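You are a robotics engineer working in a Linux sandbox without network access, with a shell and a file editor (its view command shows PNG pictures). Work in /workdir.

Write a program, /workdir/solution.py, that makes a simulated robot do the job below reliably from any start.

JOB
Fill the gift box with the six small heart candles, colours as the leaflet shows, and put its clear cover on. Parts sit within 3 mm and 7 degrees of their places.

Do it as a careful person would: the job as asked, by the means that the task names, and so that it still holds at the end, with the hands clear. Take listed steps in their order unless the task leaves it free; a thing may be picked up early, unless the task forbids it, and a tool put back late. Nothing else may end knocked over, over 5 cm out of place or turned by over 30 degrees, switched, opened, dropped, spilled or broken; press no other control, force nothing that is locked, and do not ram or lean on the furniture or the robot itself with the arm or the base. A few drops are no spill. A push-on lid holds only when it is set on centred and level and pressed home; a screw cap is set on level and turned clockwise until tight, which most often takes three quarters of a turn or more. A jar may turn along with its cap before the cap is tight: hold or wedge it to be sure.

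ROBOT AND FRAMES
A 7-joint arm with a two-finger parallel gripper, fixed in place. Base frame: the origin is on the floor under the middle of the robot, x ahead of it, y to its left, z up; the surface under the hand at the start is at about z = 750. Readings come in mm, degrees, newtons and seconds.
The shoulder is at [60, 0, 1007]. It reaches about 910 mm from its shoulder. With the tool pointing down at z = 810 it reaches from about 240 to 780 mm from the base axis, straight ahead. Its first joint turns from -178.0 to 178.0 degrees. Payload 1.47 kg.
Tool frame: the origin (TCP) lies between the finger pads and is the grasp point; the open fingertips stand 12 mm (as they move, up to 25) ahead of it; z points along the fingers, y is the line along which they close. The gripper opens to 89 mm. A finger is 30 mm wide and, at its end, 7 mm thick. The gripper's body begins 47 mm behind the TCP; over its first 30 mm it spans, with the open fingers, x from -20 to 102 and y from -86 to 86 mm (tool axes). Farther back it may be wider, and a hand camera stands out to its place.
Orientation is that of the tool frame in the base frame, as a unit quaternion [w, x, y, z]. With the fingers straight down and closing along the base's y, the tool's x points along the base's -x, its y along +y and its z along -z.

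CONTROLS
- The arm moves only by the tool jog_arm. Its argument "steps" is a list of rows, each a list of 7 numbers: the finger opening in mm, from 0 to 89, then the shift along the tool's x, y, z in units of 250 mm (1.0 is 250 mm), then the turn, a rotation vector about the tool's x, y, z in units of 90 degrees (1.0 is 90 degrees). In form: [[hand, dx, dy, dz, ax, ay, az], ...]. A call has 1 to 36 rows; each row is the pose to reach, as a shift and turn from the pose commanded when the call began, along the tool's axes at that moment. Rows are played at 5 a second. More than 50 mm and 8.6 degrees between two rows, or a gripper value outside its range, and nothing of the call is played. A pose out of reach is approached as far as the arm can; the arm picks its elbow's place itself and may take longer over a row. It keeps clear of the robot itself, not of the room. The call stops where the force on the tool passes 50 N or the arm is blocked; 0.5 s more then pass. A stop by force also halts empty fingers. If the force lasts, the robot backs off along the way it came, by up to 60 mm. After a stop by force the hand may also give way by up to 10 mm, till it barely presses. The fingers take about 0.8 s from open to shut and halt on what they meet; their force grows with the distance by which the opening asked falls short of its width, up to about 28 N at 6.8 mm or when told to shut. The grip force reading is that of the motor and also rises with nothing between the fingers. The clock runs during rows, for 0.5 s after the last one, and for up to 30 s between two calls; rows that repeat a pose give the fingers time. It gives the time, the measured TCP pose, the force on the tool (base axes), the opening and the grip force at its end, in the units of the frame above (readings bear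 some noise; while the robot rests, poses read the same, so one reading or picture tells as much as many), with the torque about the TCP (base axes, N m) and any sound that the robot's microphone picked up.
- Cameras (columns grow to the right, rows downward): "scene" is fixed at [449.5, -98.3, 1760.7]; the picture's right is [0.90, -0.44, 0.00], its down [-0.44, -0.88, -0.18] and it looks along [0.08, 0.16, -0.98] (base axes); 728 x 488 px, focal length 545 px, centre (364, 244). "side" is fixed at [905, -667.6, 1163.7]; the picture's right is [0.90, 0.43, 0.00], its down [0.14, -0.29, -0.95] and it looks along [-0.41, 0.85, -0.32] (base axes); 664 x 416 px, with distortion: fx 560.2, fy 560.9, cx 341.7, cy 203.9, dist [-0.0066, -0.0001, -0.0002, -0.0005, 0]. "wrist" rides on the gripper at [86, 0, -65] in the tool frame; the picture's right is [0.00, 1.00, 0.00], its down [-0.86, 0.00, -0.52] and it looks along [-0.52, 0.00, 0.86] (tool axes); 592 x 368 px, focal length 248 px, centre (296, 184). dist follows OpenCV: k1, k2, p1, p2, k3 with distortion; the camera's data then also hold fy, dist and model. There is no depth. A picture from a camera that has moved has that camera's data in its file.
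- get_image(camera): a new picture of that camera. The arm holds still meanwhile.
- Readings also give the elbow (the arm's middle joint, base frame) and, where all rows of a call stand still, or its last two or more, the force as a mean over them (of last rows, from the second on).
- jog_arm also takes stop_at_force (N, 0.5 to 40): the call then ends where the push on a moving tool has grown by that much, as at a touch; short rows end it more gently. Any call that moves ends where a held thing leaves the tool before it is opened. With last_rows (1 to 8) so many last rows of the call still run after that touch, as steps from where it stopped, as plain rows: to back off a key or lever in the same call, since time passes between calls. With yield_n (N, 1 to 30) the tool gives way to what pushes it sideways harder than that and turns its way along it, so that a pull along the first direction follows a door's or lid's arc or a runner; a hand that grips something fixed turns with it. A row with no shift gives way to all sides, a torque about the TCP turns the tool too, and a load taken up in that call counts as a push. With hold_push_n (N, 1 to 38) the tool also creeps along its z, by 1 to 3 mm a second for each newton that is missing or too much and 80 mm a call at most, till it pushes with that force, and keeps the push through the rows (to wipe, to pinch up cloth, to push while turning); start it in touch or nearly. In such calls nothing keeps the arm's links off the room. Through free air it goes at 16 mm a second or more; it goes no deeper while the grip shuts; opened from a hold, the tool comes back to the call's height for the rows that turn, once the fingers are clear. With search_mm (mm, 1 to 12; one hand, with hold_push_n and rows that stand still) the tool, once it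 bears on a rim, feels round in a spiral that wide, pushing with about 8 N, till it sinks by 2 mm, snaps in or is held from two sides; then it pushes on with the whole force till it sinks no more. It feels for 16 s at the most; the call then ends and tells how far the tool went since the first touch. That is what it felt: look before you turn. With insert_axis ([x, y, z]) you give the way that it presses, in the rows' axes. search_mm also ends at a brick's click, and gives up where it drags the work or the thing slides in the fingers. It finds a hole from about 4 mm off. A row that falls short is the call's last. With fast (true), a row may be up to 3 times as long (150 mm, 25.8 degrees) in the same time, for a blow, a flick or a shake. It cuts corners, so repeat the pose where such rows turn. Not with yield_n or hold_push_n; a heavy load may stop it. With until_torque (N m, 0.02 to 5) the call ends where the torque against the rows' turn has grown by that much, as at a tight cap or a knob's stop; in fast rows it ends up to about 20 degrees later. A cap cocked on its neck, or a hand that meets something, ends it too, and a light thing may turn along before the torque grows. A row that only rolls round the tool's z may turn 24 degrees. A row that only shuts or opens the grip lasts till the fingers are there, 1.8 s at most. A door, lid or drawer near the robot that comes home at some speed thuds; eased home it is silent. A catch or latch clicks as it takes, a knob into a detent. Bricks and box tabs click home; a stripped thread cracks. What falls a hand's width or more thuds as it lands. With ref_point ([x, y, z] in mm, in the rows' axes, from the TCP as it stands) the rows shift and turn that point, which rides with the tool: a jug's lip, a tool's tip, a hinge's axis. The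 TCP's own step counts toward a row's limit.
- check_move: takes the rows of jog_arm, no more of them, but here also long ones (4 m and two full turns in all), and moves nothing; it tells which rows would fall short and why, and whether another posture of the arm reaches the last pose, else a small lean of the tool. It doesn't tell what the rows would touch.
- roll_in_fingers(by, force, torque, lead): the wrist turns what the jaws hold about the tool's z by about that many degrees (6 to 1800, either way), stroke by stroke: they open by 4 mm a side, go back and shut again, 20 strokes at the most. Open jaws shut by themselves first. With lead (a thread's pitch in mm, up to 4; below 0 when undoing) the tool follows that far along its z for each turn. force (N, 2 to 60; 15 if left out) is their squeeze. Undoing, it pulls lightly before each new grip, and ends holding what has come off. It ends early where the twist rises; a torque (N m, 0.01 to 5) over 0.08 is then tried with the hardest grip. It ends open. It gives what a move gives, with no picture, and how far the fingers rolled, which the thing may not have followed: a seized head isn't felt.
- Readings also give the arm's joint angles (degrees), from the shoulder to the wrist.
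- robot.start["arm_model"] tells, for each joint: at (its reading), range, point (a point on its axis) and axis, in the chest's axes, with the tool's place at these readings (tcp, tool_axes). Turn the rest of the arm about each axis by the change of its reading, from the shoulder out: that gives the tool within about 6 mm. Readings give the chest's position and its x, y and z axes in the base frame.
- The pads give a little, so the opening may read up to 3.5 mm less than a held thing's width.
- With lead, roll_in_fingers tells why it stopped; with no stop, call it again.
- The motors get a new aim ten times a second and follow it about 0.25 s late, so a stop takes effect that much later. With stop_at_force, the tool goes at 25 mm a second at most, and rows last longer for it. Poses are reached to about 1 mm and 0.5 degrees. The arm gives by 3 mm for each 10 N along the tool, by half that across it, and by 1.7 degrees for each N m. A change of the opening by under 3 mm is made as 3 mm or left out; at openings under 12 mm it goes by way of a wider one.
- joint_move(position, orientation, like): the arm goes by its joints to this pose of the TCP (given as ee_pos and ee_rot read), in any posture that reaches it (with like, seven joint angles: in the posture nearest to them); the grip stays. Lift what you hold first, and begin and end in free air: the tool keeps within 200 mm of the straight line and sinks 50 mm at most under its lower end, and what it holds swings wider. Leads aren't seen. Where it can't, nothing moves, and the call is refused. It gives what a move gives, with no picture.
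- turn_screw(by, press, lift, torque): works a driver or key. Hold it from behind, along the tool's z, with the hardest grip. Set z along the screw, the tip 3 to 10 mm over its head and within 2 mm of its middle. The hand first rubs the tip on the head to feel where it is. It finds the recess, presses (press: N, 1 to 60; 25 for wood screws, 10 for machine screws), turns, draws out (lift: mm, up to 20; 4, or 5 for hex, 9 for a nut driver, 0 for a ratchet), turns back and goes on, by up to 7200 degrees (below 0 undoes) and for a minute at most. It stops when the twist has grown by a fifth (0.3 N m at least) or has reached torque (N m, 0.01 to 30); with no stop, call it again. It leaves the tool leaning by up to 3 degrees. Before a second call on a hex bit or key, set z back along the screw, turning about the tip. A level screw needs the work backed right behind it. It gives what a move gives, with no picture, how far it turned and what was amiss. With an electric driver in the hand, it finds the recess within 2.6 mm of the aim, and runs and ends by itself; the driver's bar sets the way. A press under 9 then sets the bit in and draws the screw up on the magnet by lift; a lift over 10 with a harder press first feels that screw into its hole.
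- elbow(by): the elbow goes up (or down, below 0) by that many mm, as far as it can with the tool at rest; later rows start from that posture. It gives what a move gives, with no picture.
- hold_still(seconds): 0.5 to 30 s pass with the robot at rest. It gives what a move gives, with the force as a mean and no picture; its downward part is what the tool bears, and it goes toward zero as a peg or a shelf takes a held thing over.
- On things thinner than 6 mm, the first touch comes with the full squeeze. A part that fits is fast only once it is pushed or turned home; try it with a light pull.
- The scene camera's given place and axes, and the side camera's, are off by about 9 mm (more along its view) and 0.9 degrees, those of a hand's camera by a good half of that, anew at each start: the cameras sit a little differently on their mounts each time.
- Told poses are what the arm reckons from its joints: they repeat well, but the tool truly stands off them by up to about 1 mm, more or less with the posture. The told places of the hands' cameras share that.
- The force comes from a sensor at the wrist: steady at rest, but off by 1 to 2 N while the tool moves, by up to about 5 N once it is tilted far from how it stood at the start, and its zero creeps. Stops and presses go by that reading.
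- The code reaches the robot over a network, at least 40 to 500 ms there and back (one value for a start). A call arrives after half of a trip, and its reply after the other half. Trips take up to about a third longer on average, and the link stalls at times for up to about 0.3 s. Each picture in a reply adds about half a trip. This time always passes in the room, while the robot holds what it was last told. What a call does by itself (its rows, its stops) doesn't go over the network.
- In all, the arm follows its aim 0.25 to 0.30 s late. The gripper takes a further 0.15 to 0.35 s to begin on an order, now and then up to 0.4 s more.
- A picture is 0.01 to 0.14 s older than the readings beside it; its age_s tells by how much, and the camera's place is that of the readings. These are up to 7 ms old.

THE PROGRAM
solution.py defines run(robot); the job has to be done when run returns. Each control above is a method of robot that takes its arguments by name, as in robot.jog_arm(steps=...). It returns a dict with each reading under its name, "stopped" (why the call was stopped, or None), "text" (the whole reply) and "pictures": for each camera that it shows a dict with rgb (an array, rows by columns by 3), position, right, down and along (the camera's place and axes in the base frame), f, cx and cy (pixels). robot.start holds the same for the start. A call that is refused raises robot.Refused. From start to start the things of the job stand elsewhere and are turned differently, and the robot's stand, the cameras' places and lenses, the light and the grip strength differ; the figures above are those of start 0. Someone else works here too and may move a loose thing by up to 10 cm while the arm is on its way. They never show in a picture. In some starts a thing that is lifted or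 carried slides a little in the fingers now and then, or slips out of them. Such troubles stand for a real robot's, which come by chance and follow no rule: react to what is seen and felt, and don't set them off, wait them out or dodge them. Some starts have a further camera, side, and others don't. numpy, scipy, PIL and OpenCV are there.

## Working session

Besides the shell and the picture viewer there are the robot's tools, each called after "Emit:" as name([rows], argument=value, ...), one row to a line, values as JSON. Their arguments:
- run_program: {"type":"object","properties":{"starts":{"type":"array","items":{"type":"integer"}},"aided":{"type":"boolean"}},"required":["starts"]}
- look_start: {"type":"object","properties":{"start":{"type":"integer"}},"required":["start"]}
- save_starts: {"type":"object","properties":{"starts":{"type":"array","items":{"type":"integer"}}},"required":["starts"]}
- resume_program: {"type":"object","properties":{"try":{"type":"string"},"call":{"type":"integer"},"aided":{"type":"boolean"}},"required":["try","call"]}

Start 0 reads:
clock: 0.0
ee_pos: [466.5, 10.1, 1029.0]
ee_rot: [0.0, 0.0, 1.0, 0.0]
contact_force: [0.0, 0.0, 0.0]
wrist_torque: [0.0, 0.0, 0.0]
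grip_width: 88.8
finger_force: 0.1
joint angles: [84.3, -42.5, -61.9, 118.7, -36.8, 85.7, -146.6]
elbow: [88.0, -183.9, 1240.0]
chest position: [0.1, 0.1, 1007.0]
chest axes: [[1.0, 0.0004, 0.0], [-0.0004, 1.0, 0.0], [0.0, 0.0, 1.0]]
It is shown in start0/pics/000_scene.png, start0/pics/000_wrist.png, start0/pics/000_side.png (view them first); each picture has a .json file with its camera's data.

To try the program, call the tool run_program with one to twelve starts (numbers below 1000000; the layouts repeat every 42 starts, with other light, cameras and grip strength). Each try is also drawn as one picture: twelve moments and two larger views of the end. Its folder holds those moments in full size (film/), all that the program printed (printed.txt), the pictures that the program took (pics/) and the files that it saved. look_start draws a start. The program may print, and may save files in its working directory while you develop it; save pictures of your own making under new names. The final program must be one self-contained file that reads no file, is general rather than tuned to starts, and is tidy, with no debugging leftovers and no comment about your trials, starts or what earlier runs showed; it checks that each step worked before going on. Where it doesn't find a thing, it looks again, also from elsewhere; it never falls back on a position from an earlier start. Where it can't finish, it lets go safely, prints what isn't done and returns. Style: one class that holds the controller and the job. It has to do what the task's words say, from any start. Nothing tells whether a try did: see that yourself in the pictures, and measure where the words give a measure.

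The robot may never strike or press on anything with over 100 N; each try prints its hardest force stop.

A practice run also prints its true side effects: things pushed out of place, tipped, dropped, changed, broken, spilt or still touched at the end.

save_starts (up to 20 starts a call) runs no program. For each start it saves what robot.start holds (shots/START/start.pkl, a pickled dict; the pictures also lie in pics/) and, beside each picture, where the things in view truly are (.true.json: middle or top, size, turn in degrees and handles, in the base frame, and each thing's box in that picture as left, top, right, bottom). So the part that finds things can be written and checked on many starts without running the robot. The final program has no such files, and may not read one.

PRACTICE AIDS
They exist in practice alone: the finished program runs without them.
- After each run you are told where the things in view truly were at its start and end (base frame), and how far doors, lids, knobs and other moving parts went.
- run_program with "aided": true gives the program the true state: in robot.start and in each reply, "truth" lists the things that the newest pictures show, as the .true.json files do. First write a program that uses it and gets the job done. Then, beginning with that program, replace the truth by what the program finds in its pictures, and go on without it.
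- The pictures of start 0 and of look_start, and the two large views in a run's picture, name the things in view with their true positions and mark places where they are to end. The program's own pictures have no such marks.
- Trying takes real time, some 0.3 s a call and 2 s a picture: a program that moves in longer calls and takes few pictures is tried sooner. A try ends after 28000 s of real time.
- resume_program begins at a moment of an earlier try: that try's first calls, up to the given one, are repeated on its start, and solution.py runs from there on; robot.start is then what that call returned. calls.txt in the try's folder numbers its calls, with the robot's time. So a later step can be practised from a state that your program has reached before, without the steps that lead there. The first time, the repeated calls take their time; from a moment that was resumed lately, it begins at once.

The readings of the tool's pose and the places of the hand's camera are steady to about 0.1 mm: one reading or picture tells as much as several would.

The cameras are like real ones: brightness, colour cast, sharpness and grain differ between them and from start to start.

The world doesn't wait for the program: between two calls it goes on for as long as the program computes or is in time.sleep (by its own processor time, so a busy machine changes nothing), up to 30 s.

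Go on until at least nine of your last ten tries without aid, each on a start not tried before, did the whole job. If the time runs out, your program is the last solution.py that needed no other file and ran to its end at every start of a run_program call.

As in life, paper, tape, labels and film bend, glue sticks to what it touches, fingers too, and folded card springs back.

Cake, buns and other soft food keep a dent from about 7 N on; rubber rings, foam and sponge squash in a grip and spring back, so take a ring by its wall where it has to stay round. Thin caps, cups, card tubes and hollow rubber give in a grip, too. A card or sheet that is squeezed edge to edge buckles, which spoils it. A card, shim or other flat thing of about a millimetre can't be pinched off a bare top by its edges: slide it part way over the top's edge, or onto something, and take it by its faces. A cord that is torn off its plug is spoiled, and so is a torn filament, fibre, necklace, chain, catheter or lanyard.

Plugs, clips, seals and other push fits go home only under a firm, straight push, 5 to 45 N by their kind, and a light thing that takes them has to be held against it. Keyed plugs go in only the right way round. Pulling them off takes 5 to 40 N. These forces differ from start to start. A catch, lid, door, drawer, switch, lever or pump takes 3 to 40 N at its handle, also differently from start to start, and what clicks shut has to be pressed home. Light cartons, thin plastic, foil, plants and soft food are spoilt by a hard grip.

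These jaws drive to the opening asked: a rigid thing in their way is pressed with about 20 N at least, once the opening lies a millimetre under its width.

```bash
cd /workdir; ls -laR . | head -50; for f in start0/pics/*.json; do echo $f; cat $f; echo; done; nproc; free -g; python3 -V; python3 -c "import cv2, scipy, numpy; print(cv2.__version__, scipy.__version__, numpy.__version__)"
```

```text
.:
total 16
drwxr-xr-x  4 agent agent 4096 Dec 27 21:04 .
drwxr-xr-x 22 root  root  4096 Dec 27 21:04 ..
drwxr-xr-x  2 agent agent 4096 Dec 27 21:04 pics
drwxr-xr-x  3 agent agent 4096 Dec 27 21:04 start0

./pics:
total 8
drwxr-xr-x 2 agent agent 4096 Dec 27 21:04 .
drwxr-xr-x 4 agent agent 4096 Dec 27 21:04 ..

./start0:
total 12
drwxr-xr-x 3 agent agent 4096 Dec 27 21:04 .
drwxr-xr-x 4 agent agent 4096 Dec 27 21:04 ..
drwxr-xr-x 2 agent agent 4096 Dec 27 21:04 pics

./start0/pics:
total 1388
drwxr-xr-x 2 agent agent   4096 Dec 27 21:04 .
drwxr-xr-x 3 agent agent   4096 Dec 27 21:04 ..
-rw-r--r-- 1 agent agent    195 Jan  1  1970 000_scene.json
-rw-r--r-- 1 agent agent 594820 Jan  1  1970 000_scene.png
-rw-r--r-- 1 agent agent    277 Jan  1  1970 000_side.json
-rw-r--r-- 1 agent agent 456324 Jan  1  1970 000_side.png
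-rw-r--r-- 1 agent agent    190 Jan  1  1970 000_wrist.json
-rw-r--r-- 1 agent agent 340933 Jan  1  1970 000_wrist.png
start0/pics/000_scene.json
{"position": [449.5, -98.3, 1760.7], "right": [0.8961, -0.4438, 0.0], "down": [-0.4363, -0.8809, -0.1834], "along": [0.0814, 0.1643, -0.983], "f": 545.4, "cx": 364.0, "cy": 244.0, "age_s": 0.091}
start0/pics/000_side.json
{"position": [905.0, -667.6, 1163.7], "right": [0.9012, 0.4334, 0.0], "down": [0.1385, -0.2881, -0.9475], "along": [-0.4106, 0.8539, -0.3197], "f": 560.2, "cx": 341.7, "cy": 203.9, "fy": 560.9, "dist": [-0.0066, -0.0001, -0.0002, -0.0005, 0], "model": "radial", "age_s": 0.051}
start0/pics/000_wrist.json
{"position": [379.1, 10.5, 1093.5], "right": [-0.0017, 1.0, -0.0009], "down": [0.8554, 0.002, 0.518], "along": [0.518, 0.0001, -0.8554], "f": 247.7, "cx": 296.0, "cy": 184.0, "age_s": 0.016}
2
               total        used        free      shared  buff/cache   available
Mem:               3           0           3           0           0           3
Swap:              0           0           0
Python 3.13.15
4.12.0 1.16.1 2.3.5
```

View /workdir/start0/pics/000_scene.png

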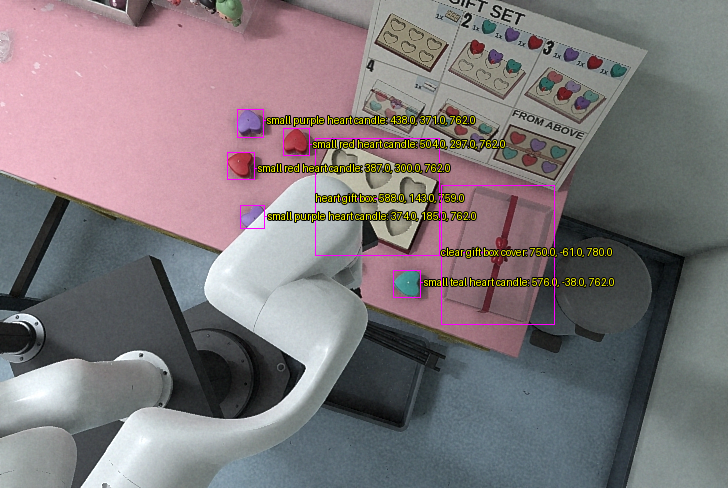

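View /workdir/start0/pics/000_wrist.png

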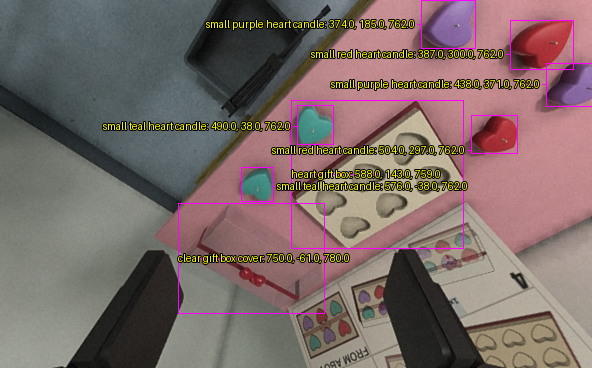

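View /workdir/start0/pics/000_side.png

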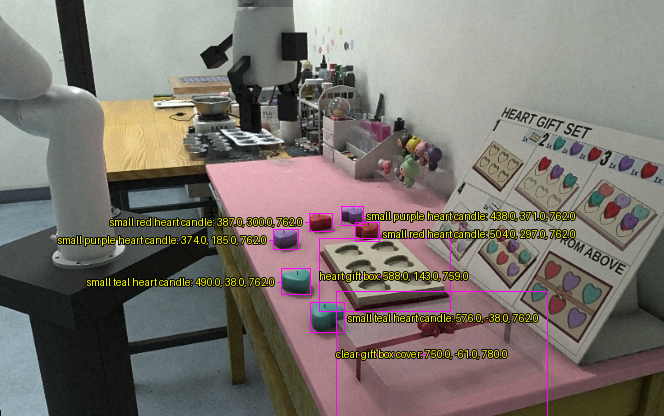

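Emit:
save_starts(starts=[0,1,2,3,4,5,6,7,8,9,10,11,12,13,14,15,16,17,18,19])

```text
shots/0: start.pkl, pics/000_scene.true.json, pics/000_wrist.true.json, pics/000_side.true.json
shots/1: start.pkl, pics/000_scene.true.json, pics/000_wrist.true.json, pics/000_side.true.json
shots/2: start.pkl, pics/000_scene.true.json, pics/000_wrist.true.json, pics/000_side.true.json
shots/3: start.pkl, pics/000_scene.true.json, pics/000_wrist.true.json, pics/000_side.true.json
shots/4: start.pkl, pics/000_scene.true.json, pics/000_wrist.true.json, pics/000_side.true.json
shots/5: start.pkl, pics/000_scene.true.json, pics/000_wrist.true.json, pics/000_side.true.json
shots/6: start.pkl, pics/000_scene.true.json, pics/000_wrist.true.json, pics/000_side.true.json
shots/7: start.pkl, pics/000_scene.true.json, pics/000_wrist.true.json, pics/000_side.true.json
shots/8: start.pkl, pics/000_scene.true.json, pics/000_wrist.true.json, pics/000_side.true.json
shots/9: start.pkl, pics/000_scene.true.json, pics/000_wrist.true.json, pics/000_side.true.json
shots/10: start.pkl, pics/000_scene.true.json, pics/000_wrist.true.json, pics/000_side.true.json
shots/11: start.pkl, pics/000_scene.true.json, pics/000_wrist.true.json, pics/000_side.true.json
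shots/12: start.pkl, pics/000_scene.true.json, pics/000_wrist.true.json, pics/000_side.true.json
shots/13: start.pkl, pics/000_scene.true.json, pics/000_wrist.true.json, pics/000_side.true.json
shots/14: start.pkl, pics/000_scene.true.json, pics/000_wrist.true.json, pics/000_side.true.json
shots/15: start.pkl, pics/000_scene.true.json, pics/000_wrist.true.json, pics/000_side.true.json
shots/16: start.pkl, pics/000_scene.true.json, pics/000_wrist.true.json, pics/000_side.true.json
shots/17: start.pkl, pics/000_scene.true.json, pics/000_wrist.true.json, pics/000_side.true.json
shots/18: start.pkl, pics/000_scene.true.json, pics/000_wrist.true.json, pics/000_side.true.json
shots/19: start.pkl, pics/000_scene.true.json, pics/000_wrist.true.json, pics/000_side.true.json
```

```bash
cd /workdir; ls shots/0 shots/0/pics; cat shots/0/pics/000_scene.true.json; echo; cat shots/0/pics/000_wrist.true.json; python3 -c "
import pickle
d=pickle.load(open('shots/0/start.pkl','rb'))
for k,v in d.items():
    if k=='pictures':
        for c,p in v.items(): print(c,{a:(b.shape if a=='rgb' else b) for a,b in p.items()})
    else: print(k,v)
"
```

```text
shots/0:
pics
start.pkl

shots/0/pics:
000_scene.json
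000_scene.png
000_scene.true.json
000_side.json
000_side.png
000_side.true.json
000_wrist.json
000_wrist.png
000_wrist.true.json
{"time_s": 0.0, "things": [{"name": "heart gift box", "centre": [588.0, 143.0, 759.0], "size": [224.0, 154.0, 19.0], "yaw": -48.0, "tilt": 0, "foot_top_z": [750.0, 769.0], "box": [315, 138, 439, 255]}, {"name": "small red heart candle", "centre": [504.0, 297.0, 762.0], "size": [47.0, 46.0, 24.0], "yaw": 151.0, "tilt": 0, "foot_top_z": [750.0, 774.0], "box": [283, 128, 309, 155]}, {"name": "small purple heart candle", "centre": [374.0, 185.0, 762.0], "size": [47.0, 46.0, 24.0], "yaw": 15.0, "tilt": 0, "foot_top_z": [750.0, 774.0], "box": [240, 205, 264, 228]}, {"name": "small teal heart candle", "centre": [490.0, 38.0, 762.0], "size": [47.0, 46.0, 24.0], "yaw": 57.0, "tilt": 0, "foot_top_z": [750.0, 774.0]}, {"name": "small teal heart candle", "centre": [576.0, -38.0, 762.0], "size": [47.0, 46.0, 24.0], "yaw": -118.0, "tilt": 0, "foot_top_z": [750.0, 774.0], "box": [393, 270, 420, 297]}, {"name": "small red heart candle", "centre": [387.0, 300.0, 762.0], "size": [47.0, 46.0, 24.0], "yaw": -125.0, "tilt": 0, "foot_top_z": [750.0, 774.0], "box": [227, 152, 254, 179]}, {"name": "small purple heart candle", "centre": [438.0, 371.0, 762.0], "size": [47.0, 46.0, 24.0], "yaw": 166.0, "tilt": 0, "foot_top_z": [750.0, 774.0], "box": [237, 109, 263, 137]}, {"name": "clear gift box cover", "centre": [750.0, -61.0, 780.0], "size": [219.0, 149.0, 60.0], "yaw": 48.0, "tilt": 0, "foot_top_z": [750.0, 810.0], "box": [441, 185, 554, 324]}]}
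{"time_s": 0.0, "things": [{"name": "heart gift box", "centre": [588.0, 143.0, 759.0], "size": [224.0, 154.0, 19.0], "yaw": -48.0, "tilt": 0, "foot_top_z": [750.0, 769.0], "box": [291, 100, 463, 248]}, {"name": "small red heart candle", "centre": [504.0, 297.0, 762.0], "size": [47.0, 46.0, 24.0], "yaw": 151.0, "tilt": 0, "foot_top_z": [750.0, 774.0], "box": [471, 115, 517, 153]}, {"name": "small purple heart candle", "centre": [374.0, 185.0, 762.0], "size": [47.0, 46.0, 24.0], "yaw": 15.0, "tilt": 0, "foot_top_z": [750.0, 774.0], "box": [421, 0, 475, 48]}, {"name": "small teal heart candle", "centre": [490.0, 38.0, 762.0], "size": [47.0, 46.0, 24.0], "yaw": 57.0, "tilt": 0, "foot_top_z": [750.0, 774.0], "box": [297, 105, 333, 144]}, {"name": "small teal heart candle", "centre": [576.0, -38.0, 762.0], "size": [47.0, 46.0, 24.0], "yaw": -118.0, "tilt": 0, "foot_top_z": [750.0, 774.0], "box": [241, 167, 273, 201]}, {"name": "small red heart candle", "centre": [387.0, 300.0, 762.0], "size": [47.0, 46.0, 24.0], "yaw": -125.0, "tilt": 0, "foot_top_z": [750.0, 774.0], "box": [510, 20, 573, 69]}, {"name": "small purple heart candle", "centre": [438.0, 371.0, 762.0], "size": [47.0, 46.0, 24.0], "yaw": 166.0, "tilt": 0, "foot_top_z": [750.0, 774.0], "box": [546, 63, 592, 106]}, {"name": "clear gift box cover", "centre": [750.0, -61.0, 780.0], "size": [219.0, 149.0, 60.0], "yaw": 48.0, "tilt": 0, "foot_top_z": [750.0, 810.0], "box": [178, 203, 324, 313]}]}stopped None
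text clock: 0.0
ee_pos: [466.5, 10.1, 1029.0]
ee_rot: [0.0, 0.0, 1.0, 0.0]
contact_force: [0.0, 0.0, 0.0]
wrist_torque: [0.0, 0.0, 0.0]
grip_width: 88.8
finger_force: 0.1
joint angles: [84.3, -42.5, -61.9, 118.7, -36.8, 85.7, -146.6]
elbow: [88.0, -183.9, 1240.0]
chest position: [0.1, 0.1, 1007.0]
chest axes: [[1.0, 0.0004, 0.0], [-0.0004, 1.0, 0.0], [0.0, 0.0, 1.0]]
clock 0.0
ee_pos [466.5, 10.1, 1029.0]
ee_rot [0.0, 0.0, 1.0, 0.0]
contact_force [0.0, 0.0, 0.0]
wrist_torque [0.0, 0.0, 0.0]
grip_width 88.8
finger_force 0.1
joint angles [84.3, -42.5, -61.9, 118.7, -36.8, 85.7, -146.6]
elbow [88.0, -183.9, 1240.0]
chest position [0.1, 0.1, 1007.0]
chest axes [[1.0, 0.0004, 0.0], [-0.0004, 1.0, 0.0], [0.0, 0.0, 1.0]]
scene {'position': array([ 449.5,  -98.3, 1760.7]), 'right': array([ 0.8961, -0.4438,  0.    ]), 'down': array([-0.4363, -0.8809, -0.1834]), 'along': array([ 0.0814,  0.1643, -0.983 ]), 'f': 545.4, 'cx': 364.0, 'cy': 244.0, 'age_s': 0.091, 'rgb': (488, 728, 3)}
wrist {'position': array([ 379.1,   10.5, 1093.5]), 'right': array([-1.7e-03,  1.0e+00, -9.0e-04]), 'down': array([0.8554, 0.002 , 0.518 ]), 'along': array([ 5.180e-01,  1.000e-04, -8.554e-01]), 'f': 247.7, 'cx': 296.0, 'cy': 184.0, 'age_s': 0.016, 'rgb': (368, 592, 3)}
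side {'position': array([ 905. , -667.6, 1163.7]), 'right': array([0.9012, 0.4334, 0.    ]), 'down': array([ 0.1385, -0.2881, -0.9475]), 'along': array([-0.4106,  0.8539, -0.3197]), 'f': 560.2, 'cx': 341.7, 'cy': 203.9, 'fy': 560.9, 'dist': array([-0.0066, -0.0001, -0.0002, -0.0005,  0.    ]), 'model': 'radial', 'age_s': 0.051, 'rgb': (416, 664, 3)}
arm_model {'at': [84.31, -42.53, -61.95, 118.72, -36.8, 85.67, -146.6], 'range': [[-175.0, 175.0], [-116.0, 118.0], [-175.0, 175.0], [-3.0, 181.0], [-175.0, 175.0], [-95.0, 178.0], [-175.0, 175.0]], 'point': [[60.0, 0.0, 0.0], [60.0, 0.0, 0.0], [40.4, -197.1, 215.9], [88.3, -183.6, 232.6], [402.8, -31.7, 268.7], [402.8, -31.7, 268.7], [466.3, 10.1, 171.7]], 'axis': [[0.0, 0.0, 1.0], [-0.9951, 0.0992, 0.0], [-0.067, -0.6727, 0.7369], [-0.4035, 0.6937, 0.5966], [0.8325, 0.5489, -0.0753], [-0.5505, 0.8348, -0.0008], [0.0006, -0.0006, -1.0]], 'slides': [False, False, False, False, False, False, False], 'tcp': [466.4, 10.0, 21.9], 'tool_axes': [[-1.0, 0.0, -0.0006], [0.0, 1.0, -0.0006], [0.0006, -0.0006, -1.0]]}
```

Emit:
save_starts(starts=[20,21,22,23,24,25,26,27,28,29])

```text
shots/20: start.pkl, pics/000_scene.true.json, pics/000_wrist.true.json, pics/000_side.true.json
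shots/21: start.pkl, pics/000_scene.true.json, pics/000_wrist.true.json, pics/000_side.true.json
shots/22: start.pkl, pics/000_scene.true.json, pics/000_wrist.true.json, pics/000_side.true.json
shots/23: start.pkl, pics/000_scene.true.json, pics/000_wrist.true.json, pics/000_side.true.json
shots/24: start.pkl, pics/000_scene.true.json, pics/000_wrist.true.json, pics/000_side.true.json
shots/25: start.pkl, pics/000_scene.true.json, pics/000_wrist.true.json, pics/000_side.true.json
shots/26: start.pkl, pics/000_scene.true.json, pics/000_wrist.true.json, pics/000_side.true.json
shots/27: start.pkl, pics/000_scene.true.json, pics/000_wrist.true.json, pics/000_side.true.json
shots/28: start.pkl, pics/000_scene.true.json, pics/000_wrist.true.json, pics/000_side.true.json
shots/29: start.pkl, pics/000_scene.true.json, pics/000_wrist.true.json, pics/000_side.true.json
```

```bash
cd /workdir; mkdir -p dev/v; cat > dev/montage.py <<'E'
import pickle,sys,numpy as np,cv2
def load(s): return pickle.load(open(f'/workdir/shots/{s}/start.pkl','rb'))
cam=sys.argv[1]; ss=[int(a) for a in sys.argv[3:]]
ims=[]
for s in ss:
    im=load(s)['pictures'][cam]['rgb'][...,::-1].copy()
    cv2.putText(im,str(s),(5,25),0,0.9,(0,255,255),2)
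    ims.append(im)
H=max(i.shape[0] for i in ims);W=max(i.shape[1] for i in ims)
n=3 if len(ims)>4 else 2
M=np.zeros((H*((len(ims)+n-1)//n),W*n,3),np.uint8)
for k,i in enumerate(ims): M[k//n*H:k//n*H+i.shape[0],k%n*W:k%n*W+i.shape[1]]=i
cv2.imwrite(sys.argv[2],M)
E
python3 dev/montage.py scene dev/v/s1.png 0 1 2 3 4 5 6 7 8
python3 dev/montage.py scene dev/v/s2.png 9 10 11 12 13 14 15 16 17
python3 - <<'E'
import pickle,json,numpy as np
for s in range(30):
    d=pickle.load(open(f'shots/{s}/start.pkl','rb'))
    th={}
    for c in d['pictures']:
        for t in json.load(open(f'shots/{s}/pics/000_{c}.true.json'))['things']:
            th[(t['name'],tuple(t['centre']))]=t
    print(s,d['ee_pos'],d['ee_rot'],d['chest position'],{c:(p['rgb'].shape[:2],p['f'],'dist' in p) for c,p in d['pictures'].items()})
    print('    ',' | '.join(f"{t['name'].replace('small ','').replace(' heart candle','').replace('heart gift ','').replace('clear gift box ','')} {[int(x) for x in t['centre']]} {int(t['yaw'])}" +(str(t['size']) if 'candle' not in t['name'] or t['size']!=[47,46,24] else '') for t in th.values()))
E
```

```text
0 [466.5, 10.1, 1029.0] [0.0, 0.0, 1.0, 0.0] [0.1, 0.1, 1007.0] {'scene': ((488, 728), 545.4, False), 'wrist': ((368, 592), 247.7, False), 'side': ((416, 664), 560.2, True)}
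     box [588, 143, 759] -48[224.0, 154.0, 19.0] | red [504, 297, 762] 151 | purple [374, 185, 762] 15 | teal [490, 38, 762] 57 | teal [576, -38, 762] -118 | red [387, 300, 762] -125 | purple [438, 371, 762] 166 | cover [750, -61, 780] 48[219.0, 149.0, 60.0]
1 [443.4, 131.7, 1035.0] [0.0, 0.0, 1.0, 0.0] [0.2, -0.1, 1006.8] {'scene': ((488, 728), 590.8, False), 'wrist': ((368, 592), 247.7, False), 'side': ((416, 664), 560.2, True)}
     box [698, 209, 759] -45[224.0, 154.0, 19.0] | red [458, 361, 762] 87 | purple [532, 432, 762] -127 | teal [507, 292, 762] -125 | teal [537, 144, 762] -89 | red [593, 497, 762] 3 | purple [603, 356, 762] -103 | cover [808, 8, 780] 46[219.0, 149.0, 60.0]
2 [298.8, 344.2, 1037.6] [0.0, -0.001, 1.0, -0.001] [-0.1, -0.1, 1007.1] {'scene': ((488, 728), 670.4, False), 'wrist': ((368, 592), 247.7, False), 'side': ((416, 664), 560.2, True)}
     box [673, 134, 759] -40[224.0, 154.0, 19.0] | red [550, 61, 762] 137 | purple [446, 318, 762] -175 | teal [546, 395, 762] -40 | teal [558, 292, 762] -166 | red [401, 239, 762] -63 | purple [493, 106, 762] 159 | cover [800, -40, 780] 44[219.0, 149.0, 60.0] | toy frog [565, 569, 814] -59[52.0, 48.0, 68.0] | toy mouse [533, 610, 803] -59[36.0, 33.0, 46.0] | toy crab [475, 654, 797] -53[28.0, 26.0, 34.0] | toy duck [510, 635, 792] -53[20.0, 18.0, 24.0] | toy lamb [449, 679, 796] -53[24.0, 22.0, 31.0] | pink bauble [371, 697, 785] -45[32.0, 32.0, 30.0] | toy pig [574, 644, 847] -59[47.0, 44.0, 61.0] | toy owl [609, 610, 846] -59[46.0, 43.0, 60.0]
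3 [438.8, -125.6, 1011.5] [0.0, 0.0, 1.0, 0.0] [0.0, 0.0, 1006.9] {'scene': ((488, 728), 554.3, False), 'wrist': ((368, 592), 247.7, False), 'side': ((416, 664), 560.2, True)}
     box [641, 175, 759] -45[224.0, 154.0, 19.0] | red [579, 50, 762] 109 | purple [574, 466, 762] -142 | teal [549, 362, 762] -137 | teal [354, 263, 762] -133 | red [462, 263, 762] -124 | purple [401, 188, 762] -145 | cover [783, -17, 780] 47[219.0, 149.0, 60.0]
4 [444.9, 295.1, 1033.2] [0.0, 0.0, 1.0, 0.0] [-0.0, 0.1, 1007.0] {'scene': ((488, 728), 537.1, False), 'wrist': ((368, 592), 247.7, False), 'side': ((416, 664), 560.2, True)}
     box [639, 170, 759] -39[224.0, 154.0, 19.0] | red [501, 113, 762] 47 | purple [476, 257, 762] -29 | teal [373, 214, 762] 103 | teal [567, 38, 762] -12 | red [590, 405, 762] 148 | purple [464, 396, 762] -32 | cover [764, -35, 780] 52[219.0, 149.0, 60.0] | toy frog [530, 605, 814] -59[52.0, 48.0, 68.0] | toy owl [573, 646, 846] -59[46.0, 43.0, 60.0] | toy mouse [498, 645, 803] -59[36.0, 33.0, 46.0] | toy pig [539, 679, 847] -59[47.0, 44.0, 61.0] | toy duck [475, 670, 792] -53[20.0, 18.0, 24.0]
5 [247.7, 341.1, 1039.8] [0.001, 0.0, 1.0, 0.0] [-0.1, 0.1, 1007.3] {'scene': ((488, 728), 652.8, False), 'wrist': ((368, 592), 247.7, False), 'side': ((416, 664), 560.2, True)}
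     box [708, 179, 759] -52[224.0, 154.0, 19.0] | red [564, 414, 762] 54 | purple [638, 50, 762] 99 | teal [514, 248, 762] -81 | teal [623, 335, 762] -146 | red [557, 114, 762] -118 | purple [420, 287, 762] -32 | cover [836, -7, 780] 47[219.0, 149.0, 60.0]
6 [447.0, -121.5, 1046.7] [0.0, -0.002, 1.0, 0.0] [-0.1, -0.1, 1006.9] {'scene': ((488, 728), 574.1, False), 'wrist': ((368, 592), 247.7, False), 'side': ((416, 664), 560.2, True)}
     box [723, 102, 759] -42[224.0, 154.0, 19.0] | red [505, 157, 762] -95 | purple [607, 289, 762] -49 | teal [685, 317, 762] -169 | teal [672, -64, 762] -23 | red [650, 415, 762] -36 | purple [561, 68, 762] 38 | cover [829, -96, 780] 50[219.0, 149.0, 60.0]
7 [267.1, 341.5, 1067.8] [0.001, -0.001, 1.0, 0.0] [0.0, 0.2, 1007.2] {'scene': ((488, 728), 670.4, False), 'wrist': ((368, 592), 247.7, False), 'side': ((416, 664), 560.2, True)}
     box [608, 143, 759] -46[224.0, 154.0, 19.0] | red [470, 100, 762] 24 | purple [456, 339, 762] 58 | teal [424, 262, 762] 79 | teal [527, 419, 762] -78 | red [546, 322, 762] 115 | purple [319, 249, 762] -2 | cover [745, -47, 780] 58[219.0, 149.0, 60.0] | toy frog [494, 569, 814] -59[52.0, 48.0, 68.0] | toy mouse [462, 610, 803] -59[36.0, 33.0, 46.0] | toy crab [404, 654, 797] -53[28.0, 26.0, 34.0] | toy duck [440, 635, 792] -53[20.0, 18.0, 24.0] | toy owl [538, 610, 846] -59[46.0, 43.0, 60.0] | toy pig [503, 644, 847] -59[47.0, 44.0, 61.0] | toy lamb [379, 679, 796] -53[24.0, 22.0, 31.0] | toy chick [469, 679, 847] -59[48.0, 45.0, 63.0]
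8 [378.1, 103.8, 1037.5] [0.0, -0.002, 1.0, -0.001] [-0.1, -0.2, 1006.9] {'scene': ((488, 728), 670.4, False), 'wrist': ((368, 592), 247.7, False), 'side': ((416, 664), 547.4, True)}
     box [626, 21, 759] -51[224.0, 154.0, 19.0] | red [410, 34, 762] -110 | purple [485, 277, 762] -111 | teal [374, 146, 762] 23 | teal [597, 289, 762] 63 | red [542, 213, 762] 109 | purple [470, 171, 762] 1 | cover [782, -178, 780] -141[219.0, 149.0, 60.0] | toy frog [529, 463, 814] -59[52.0, 48.0, 68.0]
9 [463.9, -23.0, 996.5] [0.0, 0.0, 1.0, 0.0] [0.0, -0.2, 1007.0] {'scene': ((488, 728), 570.4, False), 'wrist': ((368, 592), 247.7, False), 'side': ((416, 664), 560.2, True)}
     box [641, 33, 759] -45[224.0, 154.0, 19.0] | red [519, -9, 762] -135 | purple [599, 309, 762] 142 | teal [461, 226, 762] -41 | teal [417, 96, 762] -134 | red [508, 170, 762] -111 | purple [575, -89, 762] 157 | cover [768, -182, 780] 48[219.0, 149.0, 60.0] | gift box leaflet [860, 106, 883] -47[420.0, 193.0, 265.0]
10 [431.7, -306.3, 1042.6] [0.0, -0.001, 1.0, 0.0] [-0.1, 0.1, 1007.1] {'scene': ((488, 728), 584.4, False), 'wrist': ((368, 592), 247.7, False), 'side': ((416, 664), 560.2, True)}
     box [616, -31, 759] -138[224.0, 154.0, 19.0] | red [358, 154, 762] 110 | purple [527, 201, 762] -106 | teal [575, 129, 762] 127 | teal [473, 269, 762] -157 | red [600, 295, 762] -106 | purple [513, 51, 762] -115 | cover [758, -163, 780] 45[219.0, 149.0, 60.0]
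11 [452.0, -96.7, 1003.9] [-0.001, -0.001, 1.0, 0.002] [-0.2, -0.1, 1006.9] {'scene': ((488, 728), 517.2, False), 'wrist': ((368, 592), 247.7, False), 'side': ((416, 664), 560.2, True)}
     box [626, 16, 759] -136[224.0, 154.0, 19.0] | red [467, 174, 762] 54 | purple [615, 183, 762] -38 | teal [556, 300, 762] -126 | teal [624, 387, 762] -157 | red [514, 95, 762] -108 | purple [490, 343, 762] -39 | cover [781, -75, 780] 42[219.0, 149.0, 60.0]
12 [413.3, 267.0, 1083.5] [0.0, 0.0, 1.0, 0.0] [-0.0, 0.1, 1007.0] {'scene': ((488, 728), 576.3, False), 'wrist': ((368, 592), 247.7, False), 'side': ((416, 664), 560.2, True)}
     box [675, 212, 759] -44[224.0, 154.0, 19.0] | red [511, 283, 762] 16 | purple [501, 416, 762] -27 | teal [628, 417, 762] 105 | teal [559, 138, 762] 164 | red [386, 321, 762] -126 | purple [556, 482, 762] 58 | cover [826, 35, 780] 48[219.0, 149.0, 60.0]
13 [284.0, 381.4, 1013.5] [0.0, 0.0, 1.0, 0.0] [-0.0, 0.0, 1006.9] {'scene': ((488, 728), 670.4, False), 'wrist': ((368, 592), 247.7, False), 'side': ((416, 664), 560.2, True)}
     box [630, 132, 759] -132[224.0, 154.0, 19.0] | red [459, 240, 762] 62 | purple [643, 424, 762] 12 | teal [414, 323, 762] 57 | teal [479, 387, 762] -112 | red [544, 475, 762] 167 | purple [558, 320, 762] -38 | cover [777, -20, 780] 39[219.0, 149.0, 60.0] | toy frog [529, 605, 814] -59[52.0, 48.0, 68.0] | toy mouse [498, 645, 803] -59[36.0, 33.0, 46.0] | toy crab [440, 689, 797] -53[28.0, 26.0, 34.0] | toy duck [475, 671, 792] -53[20.0, 18.0, 24.0] | toy lamb [414, 714, 796] -53[24.0, 22.0, 31.0] | pink bauble [336, 732, 785] -45[32.0, 32.0, 30.0] | toy pig [539, 679, 847] -59[47.0, 44.0, 61.0] | toy owl [573, 646, 846] -59[46.0, 43.0, 60.0]
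14 [355.2, -27.2, 1090.8] [0.0, 0.0, 1.0, 0.0] [-0.2, 0.1, 1007.1] {'scene': ((488, 728), 624.0, False), 'wrist': ((368, 592), 247.7, False), 'side': ((416, 664), 560.2, True)}
     box [657, 158, 759] -44[224.0, 154.0, 19.0] | red [436, 142, 762] 56 | purple [558, 425, 762] -72 | teal [413, 256, 762] -74 | teal [527, 99, 762] 27 | red [579, 20, 762] 82 | purple [545, 309, 762] -73 | cover [814, -58, 780] 45[219.0, 149.0, 60.0]
15 [177.0, 469.8, 1072.9] [0.0, 0.0, 1.0, 0.0] [-0.1, -0.1, 1006.9] {'scene': ((488, 728), 554.1, False), 'wrist': ((368, 592), 247.7, False), 'side': ((416, 664), 560.2, True)}
     box [316, 577, 759] -3[224.0, 154.0, 19.0] | red [220, 434, 762] -23 | purple [128, 593, 762] 75 | teal [152, 513, 762] -159 | teal [380, 439, 762] 168 | red [123, 428, 762] 128 | purple [86, 689, 762] -154 | cover [544, 524, 780] 78[219.0, 149.0, 60.0]
16 [153.5, 395.3, 1001.6] [-0.002, 0.001, 1.0, -0.001] [-0.1, 0.1, 1007.1] {'scene': ((488, 728), 590.1, False), 'wrist': ((368, 592), 247.7, False), 'side': ((416, 664), 560.2, True)}Traceback (most recent call last):
  File "<stdin>", line 9, in <module>
  File "<stdin>", line 9, in <genexpr>
KeyError: 'yaw'
```

View /workdir/dev/v/s1.png

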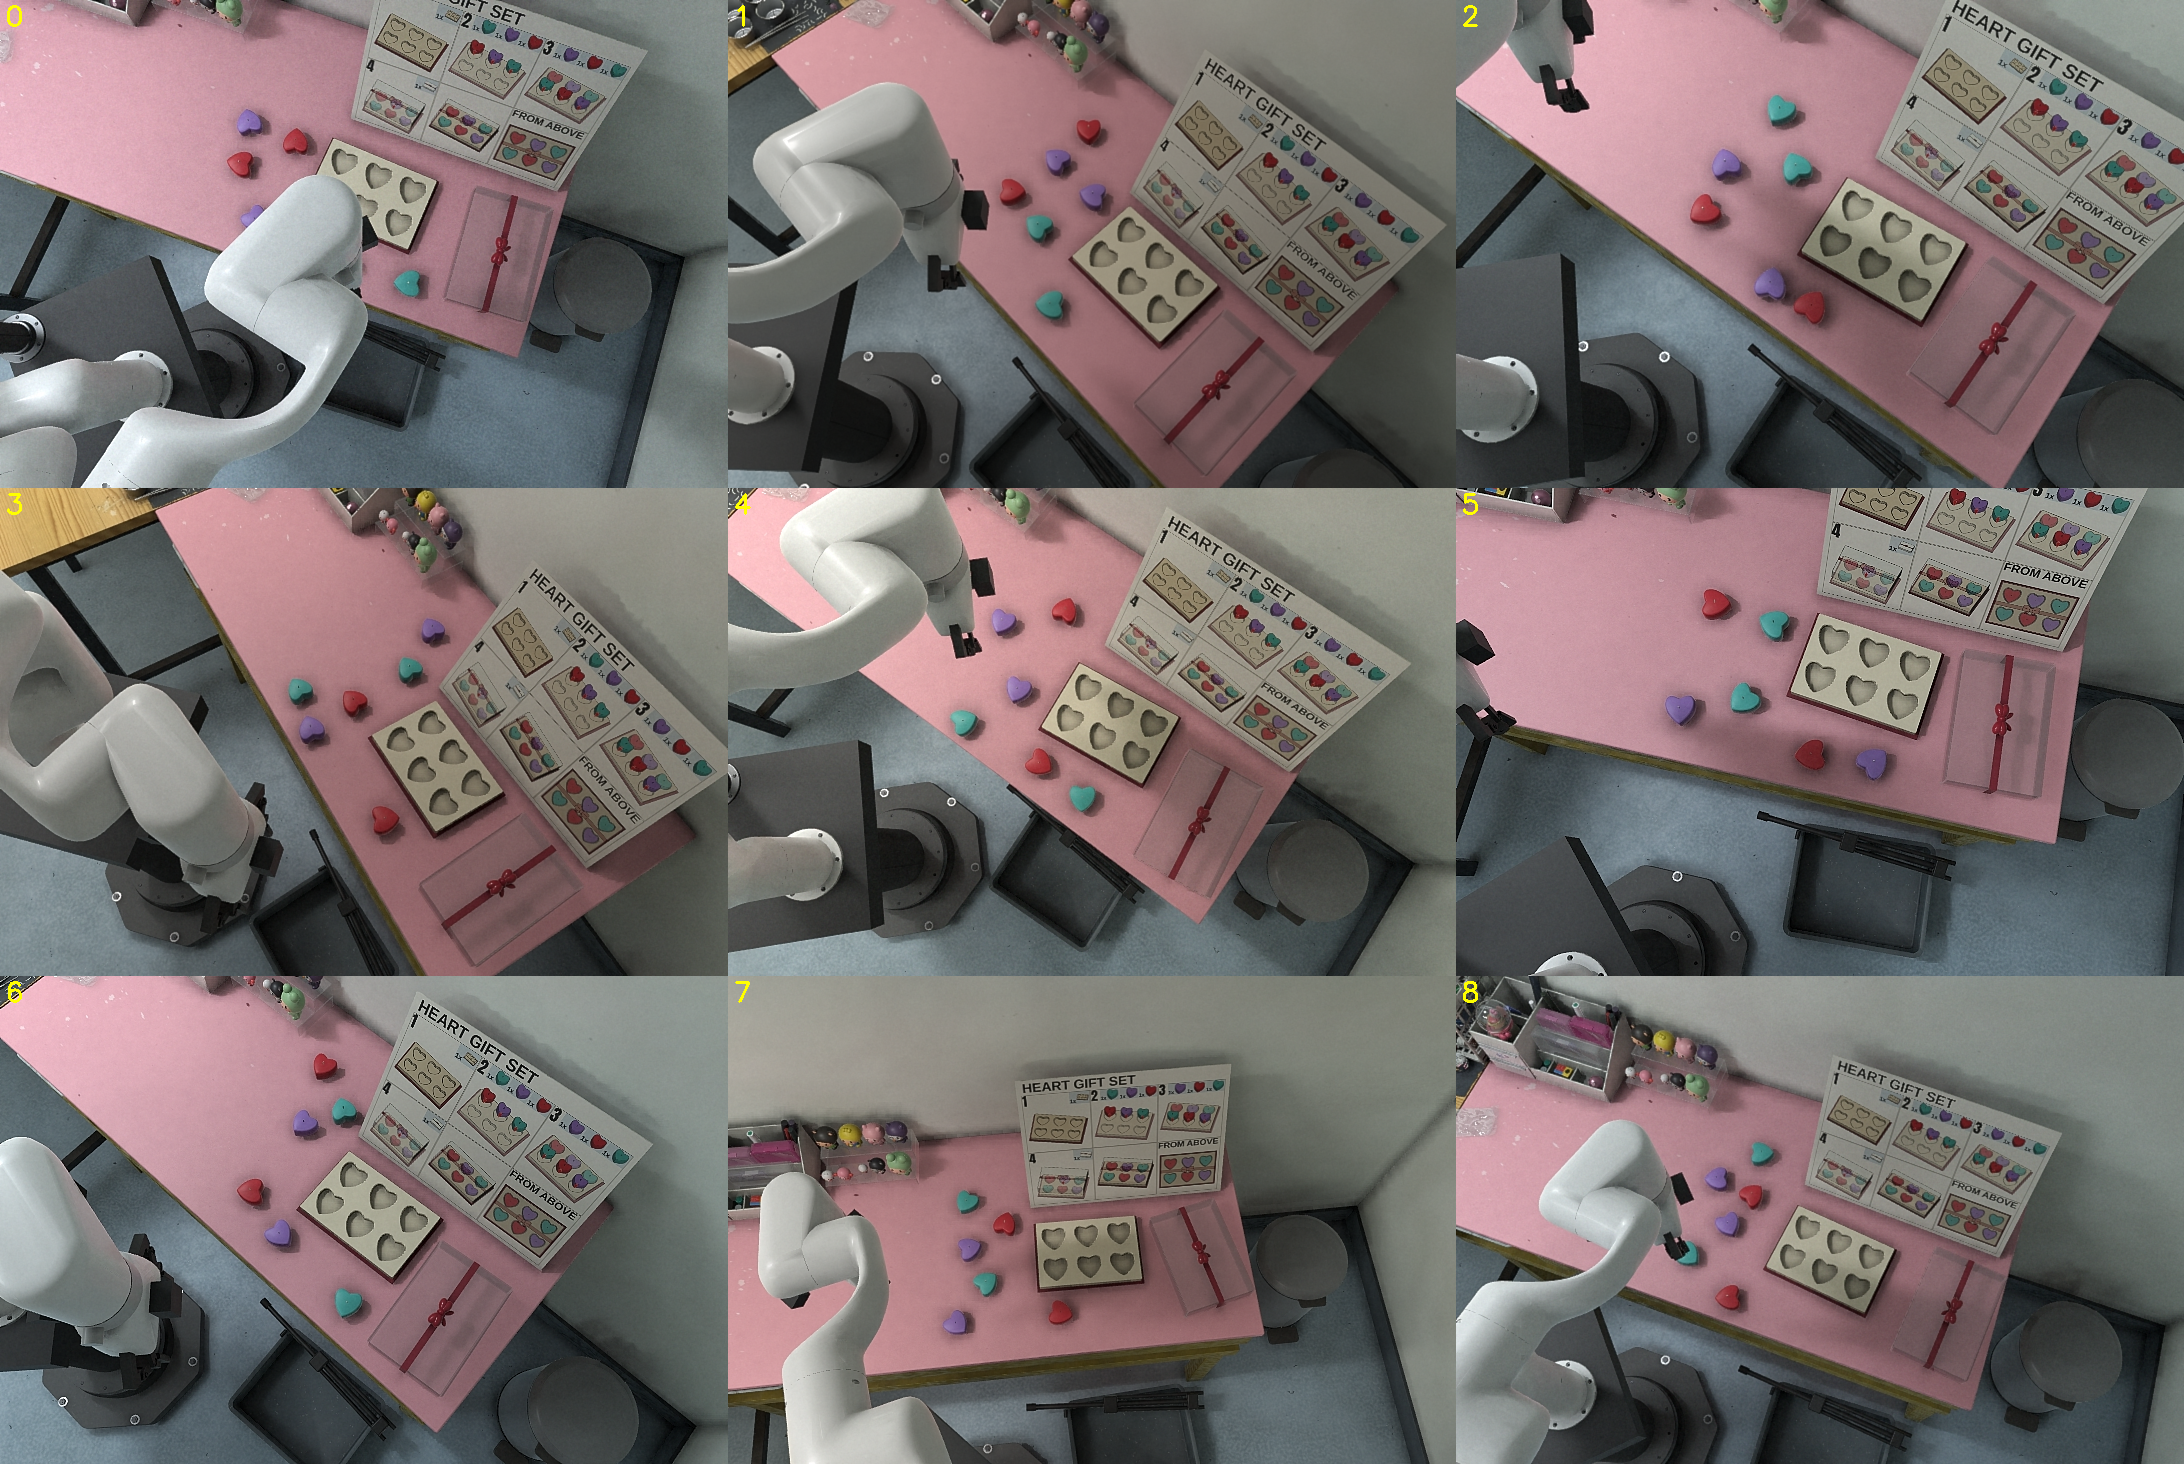

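```bash
cd /workdir; python3 dev/montage.py scene dev/v/s3.png 18 19 20 21 22 23 24 25 26;python3 dev/montage.py scene dev/v/s4.png 27 28 29
python3 - <<'E'
import pickle,json,numpy as np
for s in range(16,30):
    d=pickle.load(open(f'shots/{s}/start.pkl','rb'))
    th={}
    for c in d['pictures']:
        for t in json.load(open(f'shots/{s}/pics/000_{c}.true.json'))['things']:
            if 'centre' in t: th[(t['name'],tuple(t['centre']))]=t
    print(s,d['ee_pos'],d['joint angles'],list(d['pictures']))
    print('    ',' | '.join(f"{t['name'].replace('small ','').replace(' heart candle','').replace('heart gift ','').replace('clear gift box ','')} {[int(x) for x in t['centre']]} {int(t.get('yaw',999))}" +(str(t['size']) if 'leaf' in t['name'] else '') for t in th.values() if 'toy' not in t['name']))
E
```

```text
16 [153.5, 395.3, 1001.6] [76.2, -13.2, 0.4, 125.1, 0.3, 68.3, -103.4] ['scene', 'wrist', 'side']
     box [743, 185, 759] -46 | red [735, 488, 762] -48 | purple [631, 347, 762] 71 | teal [575, 172, 762] -120 | teal [586, 448, 762] 107 | red [628, 106, 762] 158 | purple [511, 255, 762] 16 | cover [889, 6, 780] 45 | pink table drawer [205, 682, 675] 999
17 [389.5, 38.5, 1069.5] [75.3, -48.3, -44.5, 124.7, -31.6, 93.4, -140.0] ['scene', 'wrist', 'side']
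     box [724, 32, 759] -44 | red [540, 107, 762] 136 | purple [633, 331, 762] -105 | teal [675, -118, 762] 78 | teal [527, -22, 762] -136 | red [541, 232, 762] -27 | purple [454, 136, 762] -159 | cover [836, -168, 780] 42
18 [450.8, -105.9, 1051.1] [-99.6, -43.6, 60.4, 115.5, 36.9, 89.8, 132.1] ['scene', 'wrist', 'side']
     box [641, 104, 759] -45 | red [431, 105, 762] 22 | purple [530, 378, 762] 98 | teal [537, 3, 762] -27 | teal [497, 226, 762] 45 | red [568, 298, 762] -141 | purple [630, 340, 762] 143 | cover [773, -59, 780] 44
19 [454.5, 88.0, 1056.9] [93.1, -39.2, -59.2, 115.1, -33.0, 88.1, -137.7] ['scene', 'wrist', 'side']
     box [687, 140, 759] -48 | red [594, 33, 762] 160 | purple [685, 368, 762] 20 | teal [541, 107, 762] -42 | teal [571, 443, 762] 121 | red [611, 299, 762] 91 | purple [524, 235, 762] 137 | cover [811, -54, 780] 52
20 [456.5, 76.9, 1086.9] [91.2, -37.3, -57.5, 110.4, -30.8, 91.6, -141.0] ['scene', 'wrist', 'side']
     box [657, 110, 759] 58 | red [448, 126, 762] 62 | purple [515, 383, 762] -107 | teal [497, 208, 762] -48 | teal [405, 266, 762] -76 | red [639, 368, 762] 168 | purple [566, 249, 762] -6 | cover [792, -30, 780] 45
21 [466.3, 259.5, 993.7] [23.5, 1.5, 9.2, 110.8, -0.3, 67.8, -147.2] ['scene', 'wrist', 'side']
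     box [719, 105, 759] -43 | red [609, 6, 762] -69 | purple [623, 231, 762] 127 | teal [462, 150, 762] -37 | teal [534, 320, 762] -48 | red [645, 335, 762] 82 | purple [533, 106, 762] 40 | cover [855, -99, 780] 43 | clear display stand [571, 608, 783] -45
22 [434.7, -11.5, 1065.6] [77.0, -45.9, -53.4, 118.4, -35.3, 92.7, -148.0] ['scene', 'wrist', 'side']
     box [659, 174, 759] 131 | red [380, 261, 762] 77 | purple [524, 448, 762] 91 | teal [489, 253, 762] 77 | teal [567, 324, 762] -52 | red [681, 456, 762] 104 | purple [421, 357, 762] 8 | cover [818, 22, 780] 44
23 [484.4, -214.8, 1078.6] [-25.9, -0.7, -1.0, 99.5, 0.0, 81.1, 153.1] ['scene', 'wrist', 'side']
     box [729, 28, 759] -46 | red [564, 144, 762] 69 | purple [624, 313, 762] -28 | teal [502, 55, 762] -132 | teal [493, 214, 762] 117 | red [602, -46, 762] -137 | purple [648, 229, 762] -167 | cover [843, -158, 780] 43
24 [463.9, 40.8, 1004.2] [86.9, -41.3, -63.5, 122.5, -36.7, 81.1, -142.9] ['scene', 'wrist', 'side']
     box [545, 134, 759] -41 | red [495, -34, 762] -1 | purple [497, 415, 762] 94 | teal [425, 42, 762] -172 | teal [341, 225, 762] -111 | red [416, 267, 762] -111 | purple [315, 114, 762] 39 | cover [693, -92, 780] 47 | gift box leaflet [790, 183, 883] -43[420.0, 193.0, 265.0]
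25 [448.3, -115.6, 1038.1] [-100.4, -43.6, 61.2, 117.4, 37.2, 87.8, 130.7] ['scene', 'wrist', 'side']
     box [632, 135, 759] -45 | red [556, 305, 762] -15 | purple [504, 18, 762] 107 | teal [589, -37, 762] -162 | teal [382, 188, 762] 50 | red [638, 357, 762] -122 | purple [489, 240, 762] -83 | cover [784, -83, 780] 41
26 [470.8, -0.6, 1049.8] [83.7, -41.3, -61.3, 115.0, -35.5, 88.1, -149.1] ['scene', 'wrist', 'side']
     box [692, 61, 759] -47 | red [660, -103, 762] -55 | purple [564, 282, 762] 133 | teal [538, 12, 762] 40 | teal [514, 160, 762] -119 | red [643, 245, 762] -64 | purple [442, 202, 762] -178 | cover [832, -100, 780] 45
27 [458.7, 239.3, 1030.8] [30.8, -2.7, 0.2, 109.4, 0.0, 73.2, -149.1] ['scene', 'wrist', 'side']
     box [635, 43, 759] -151 | red [455, 110, 762] -179 | purple [521, 194, 762] 175 | teal [333, 147, 762] -10 | teal [537, 307, 762] -53 | red [645, 359, 762] 92 | purple [582, 414, 762] 134 | cover [803, -85, 780] -134 | clear display stand [500, 608, 783] -45
28 [367.2, 29.8, 1095.0] [71.6, -49.8, -39.2, 123.4, -29.3, 98.0, -140.7] ['scene', 'wrist', 'side']
     box [677, 139, 759] -45 | red [539, 75, 762] -98 | purple [609, 435, 762] -17 | teal [494, 198, 762] 2 | teal [455, 116, 762] 27 | red [421, 248, 762] 175 | purple [539, 288, 762] 92 | cover [796, -61, 780] 38
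29 [400.9, 135.5, 1052.6] [72.6, -30.6, -39.8, 123.7, -19.2, 81.0, -140.0] ['scene', 'wrist', 'side']
     box [606, 140, 759] -45 | red [525, 341, 762] -117 | purple [302, 203, 762] -29 | teal [467, 82, 762] 1 | teal [555, 417, 762] -50 | red [454, 274, 762] -2 | purple [374, 173, 762] -55 | cover [730, -64, 780] 44
```

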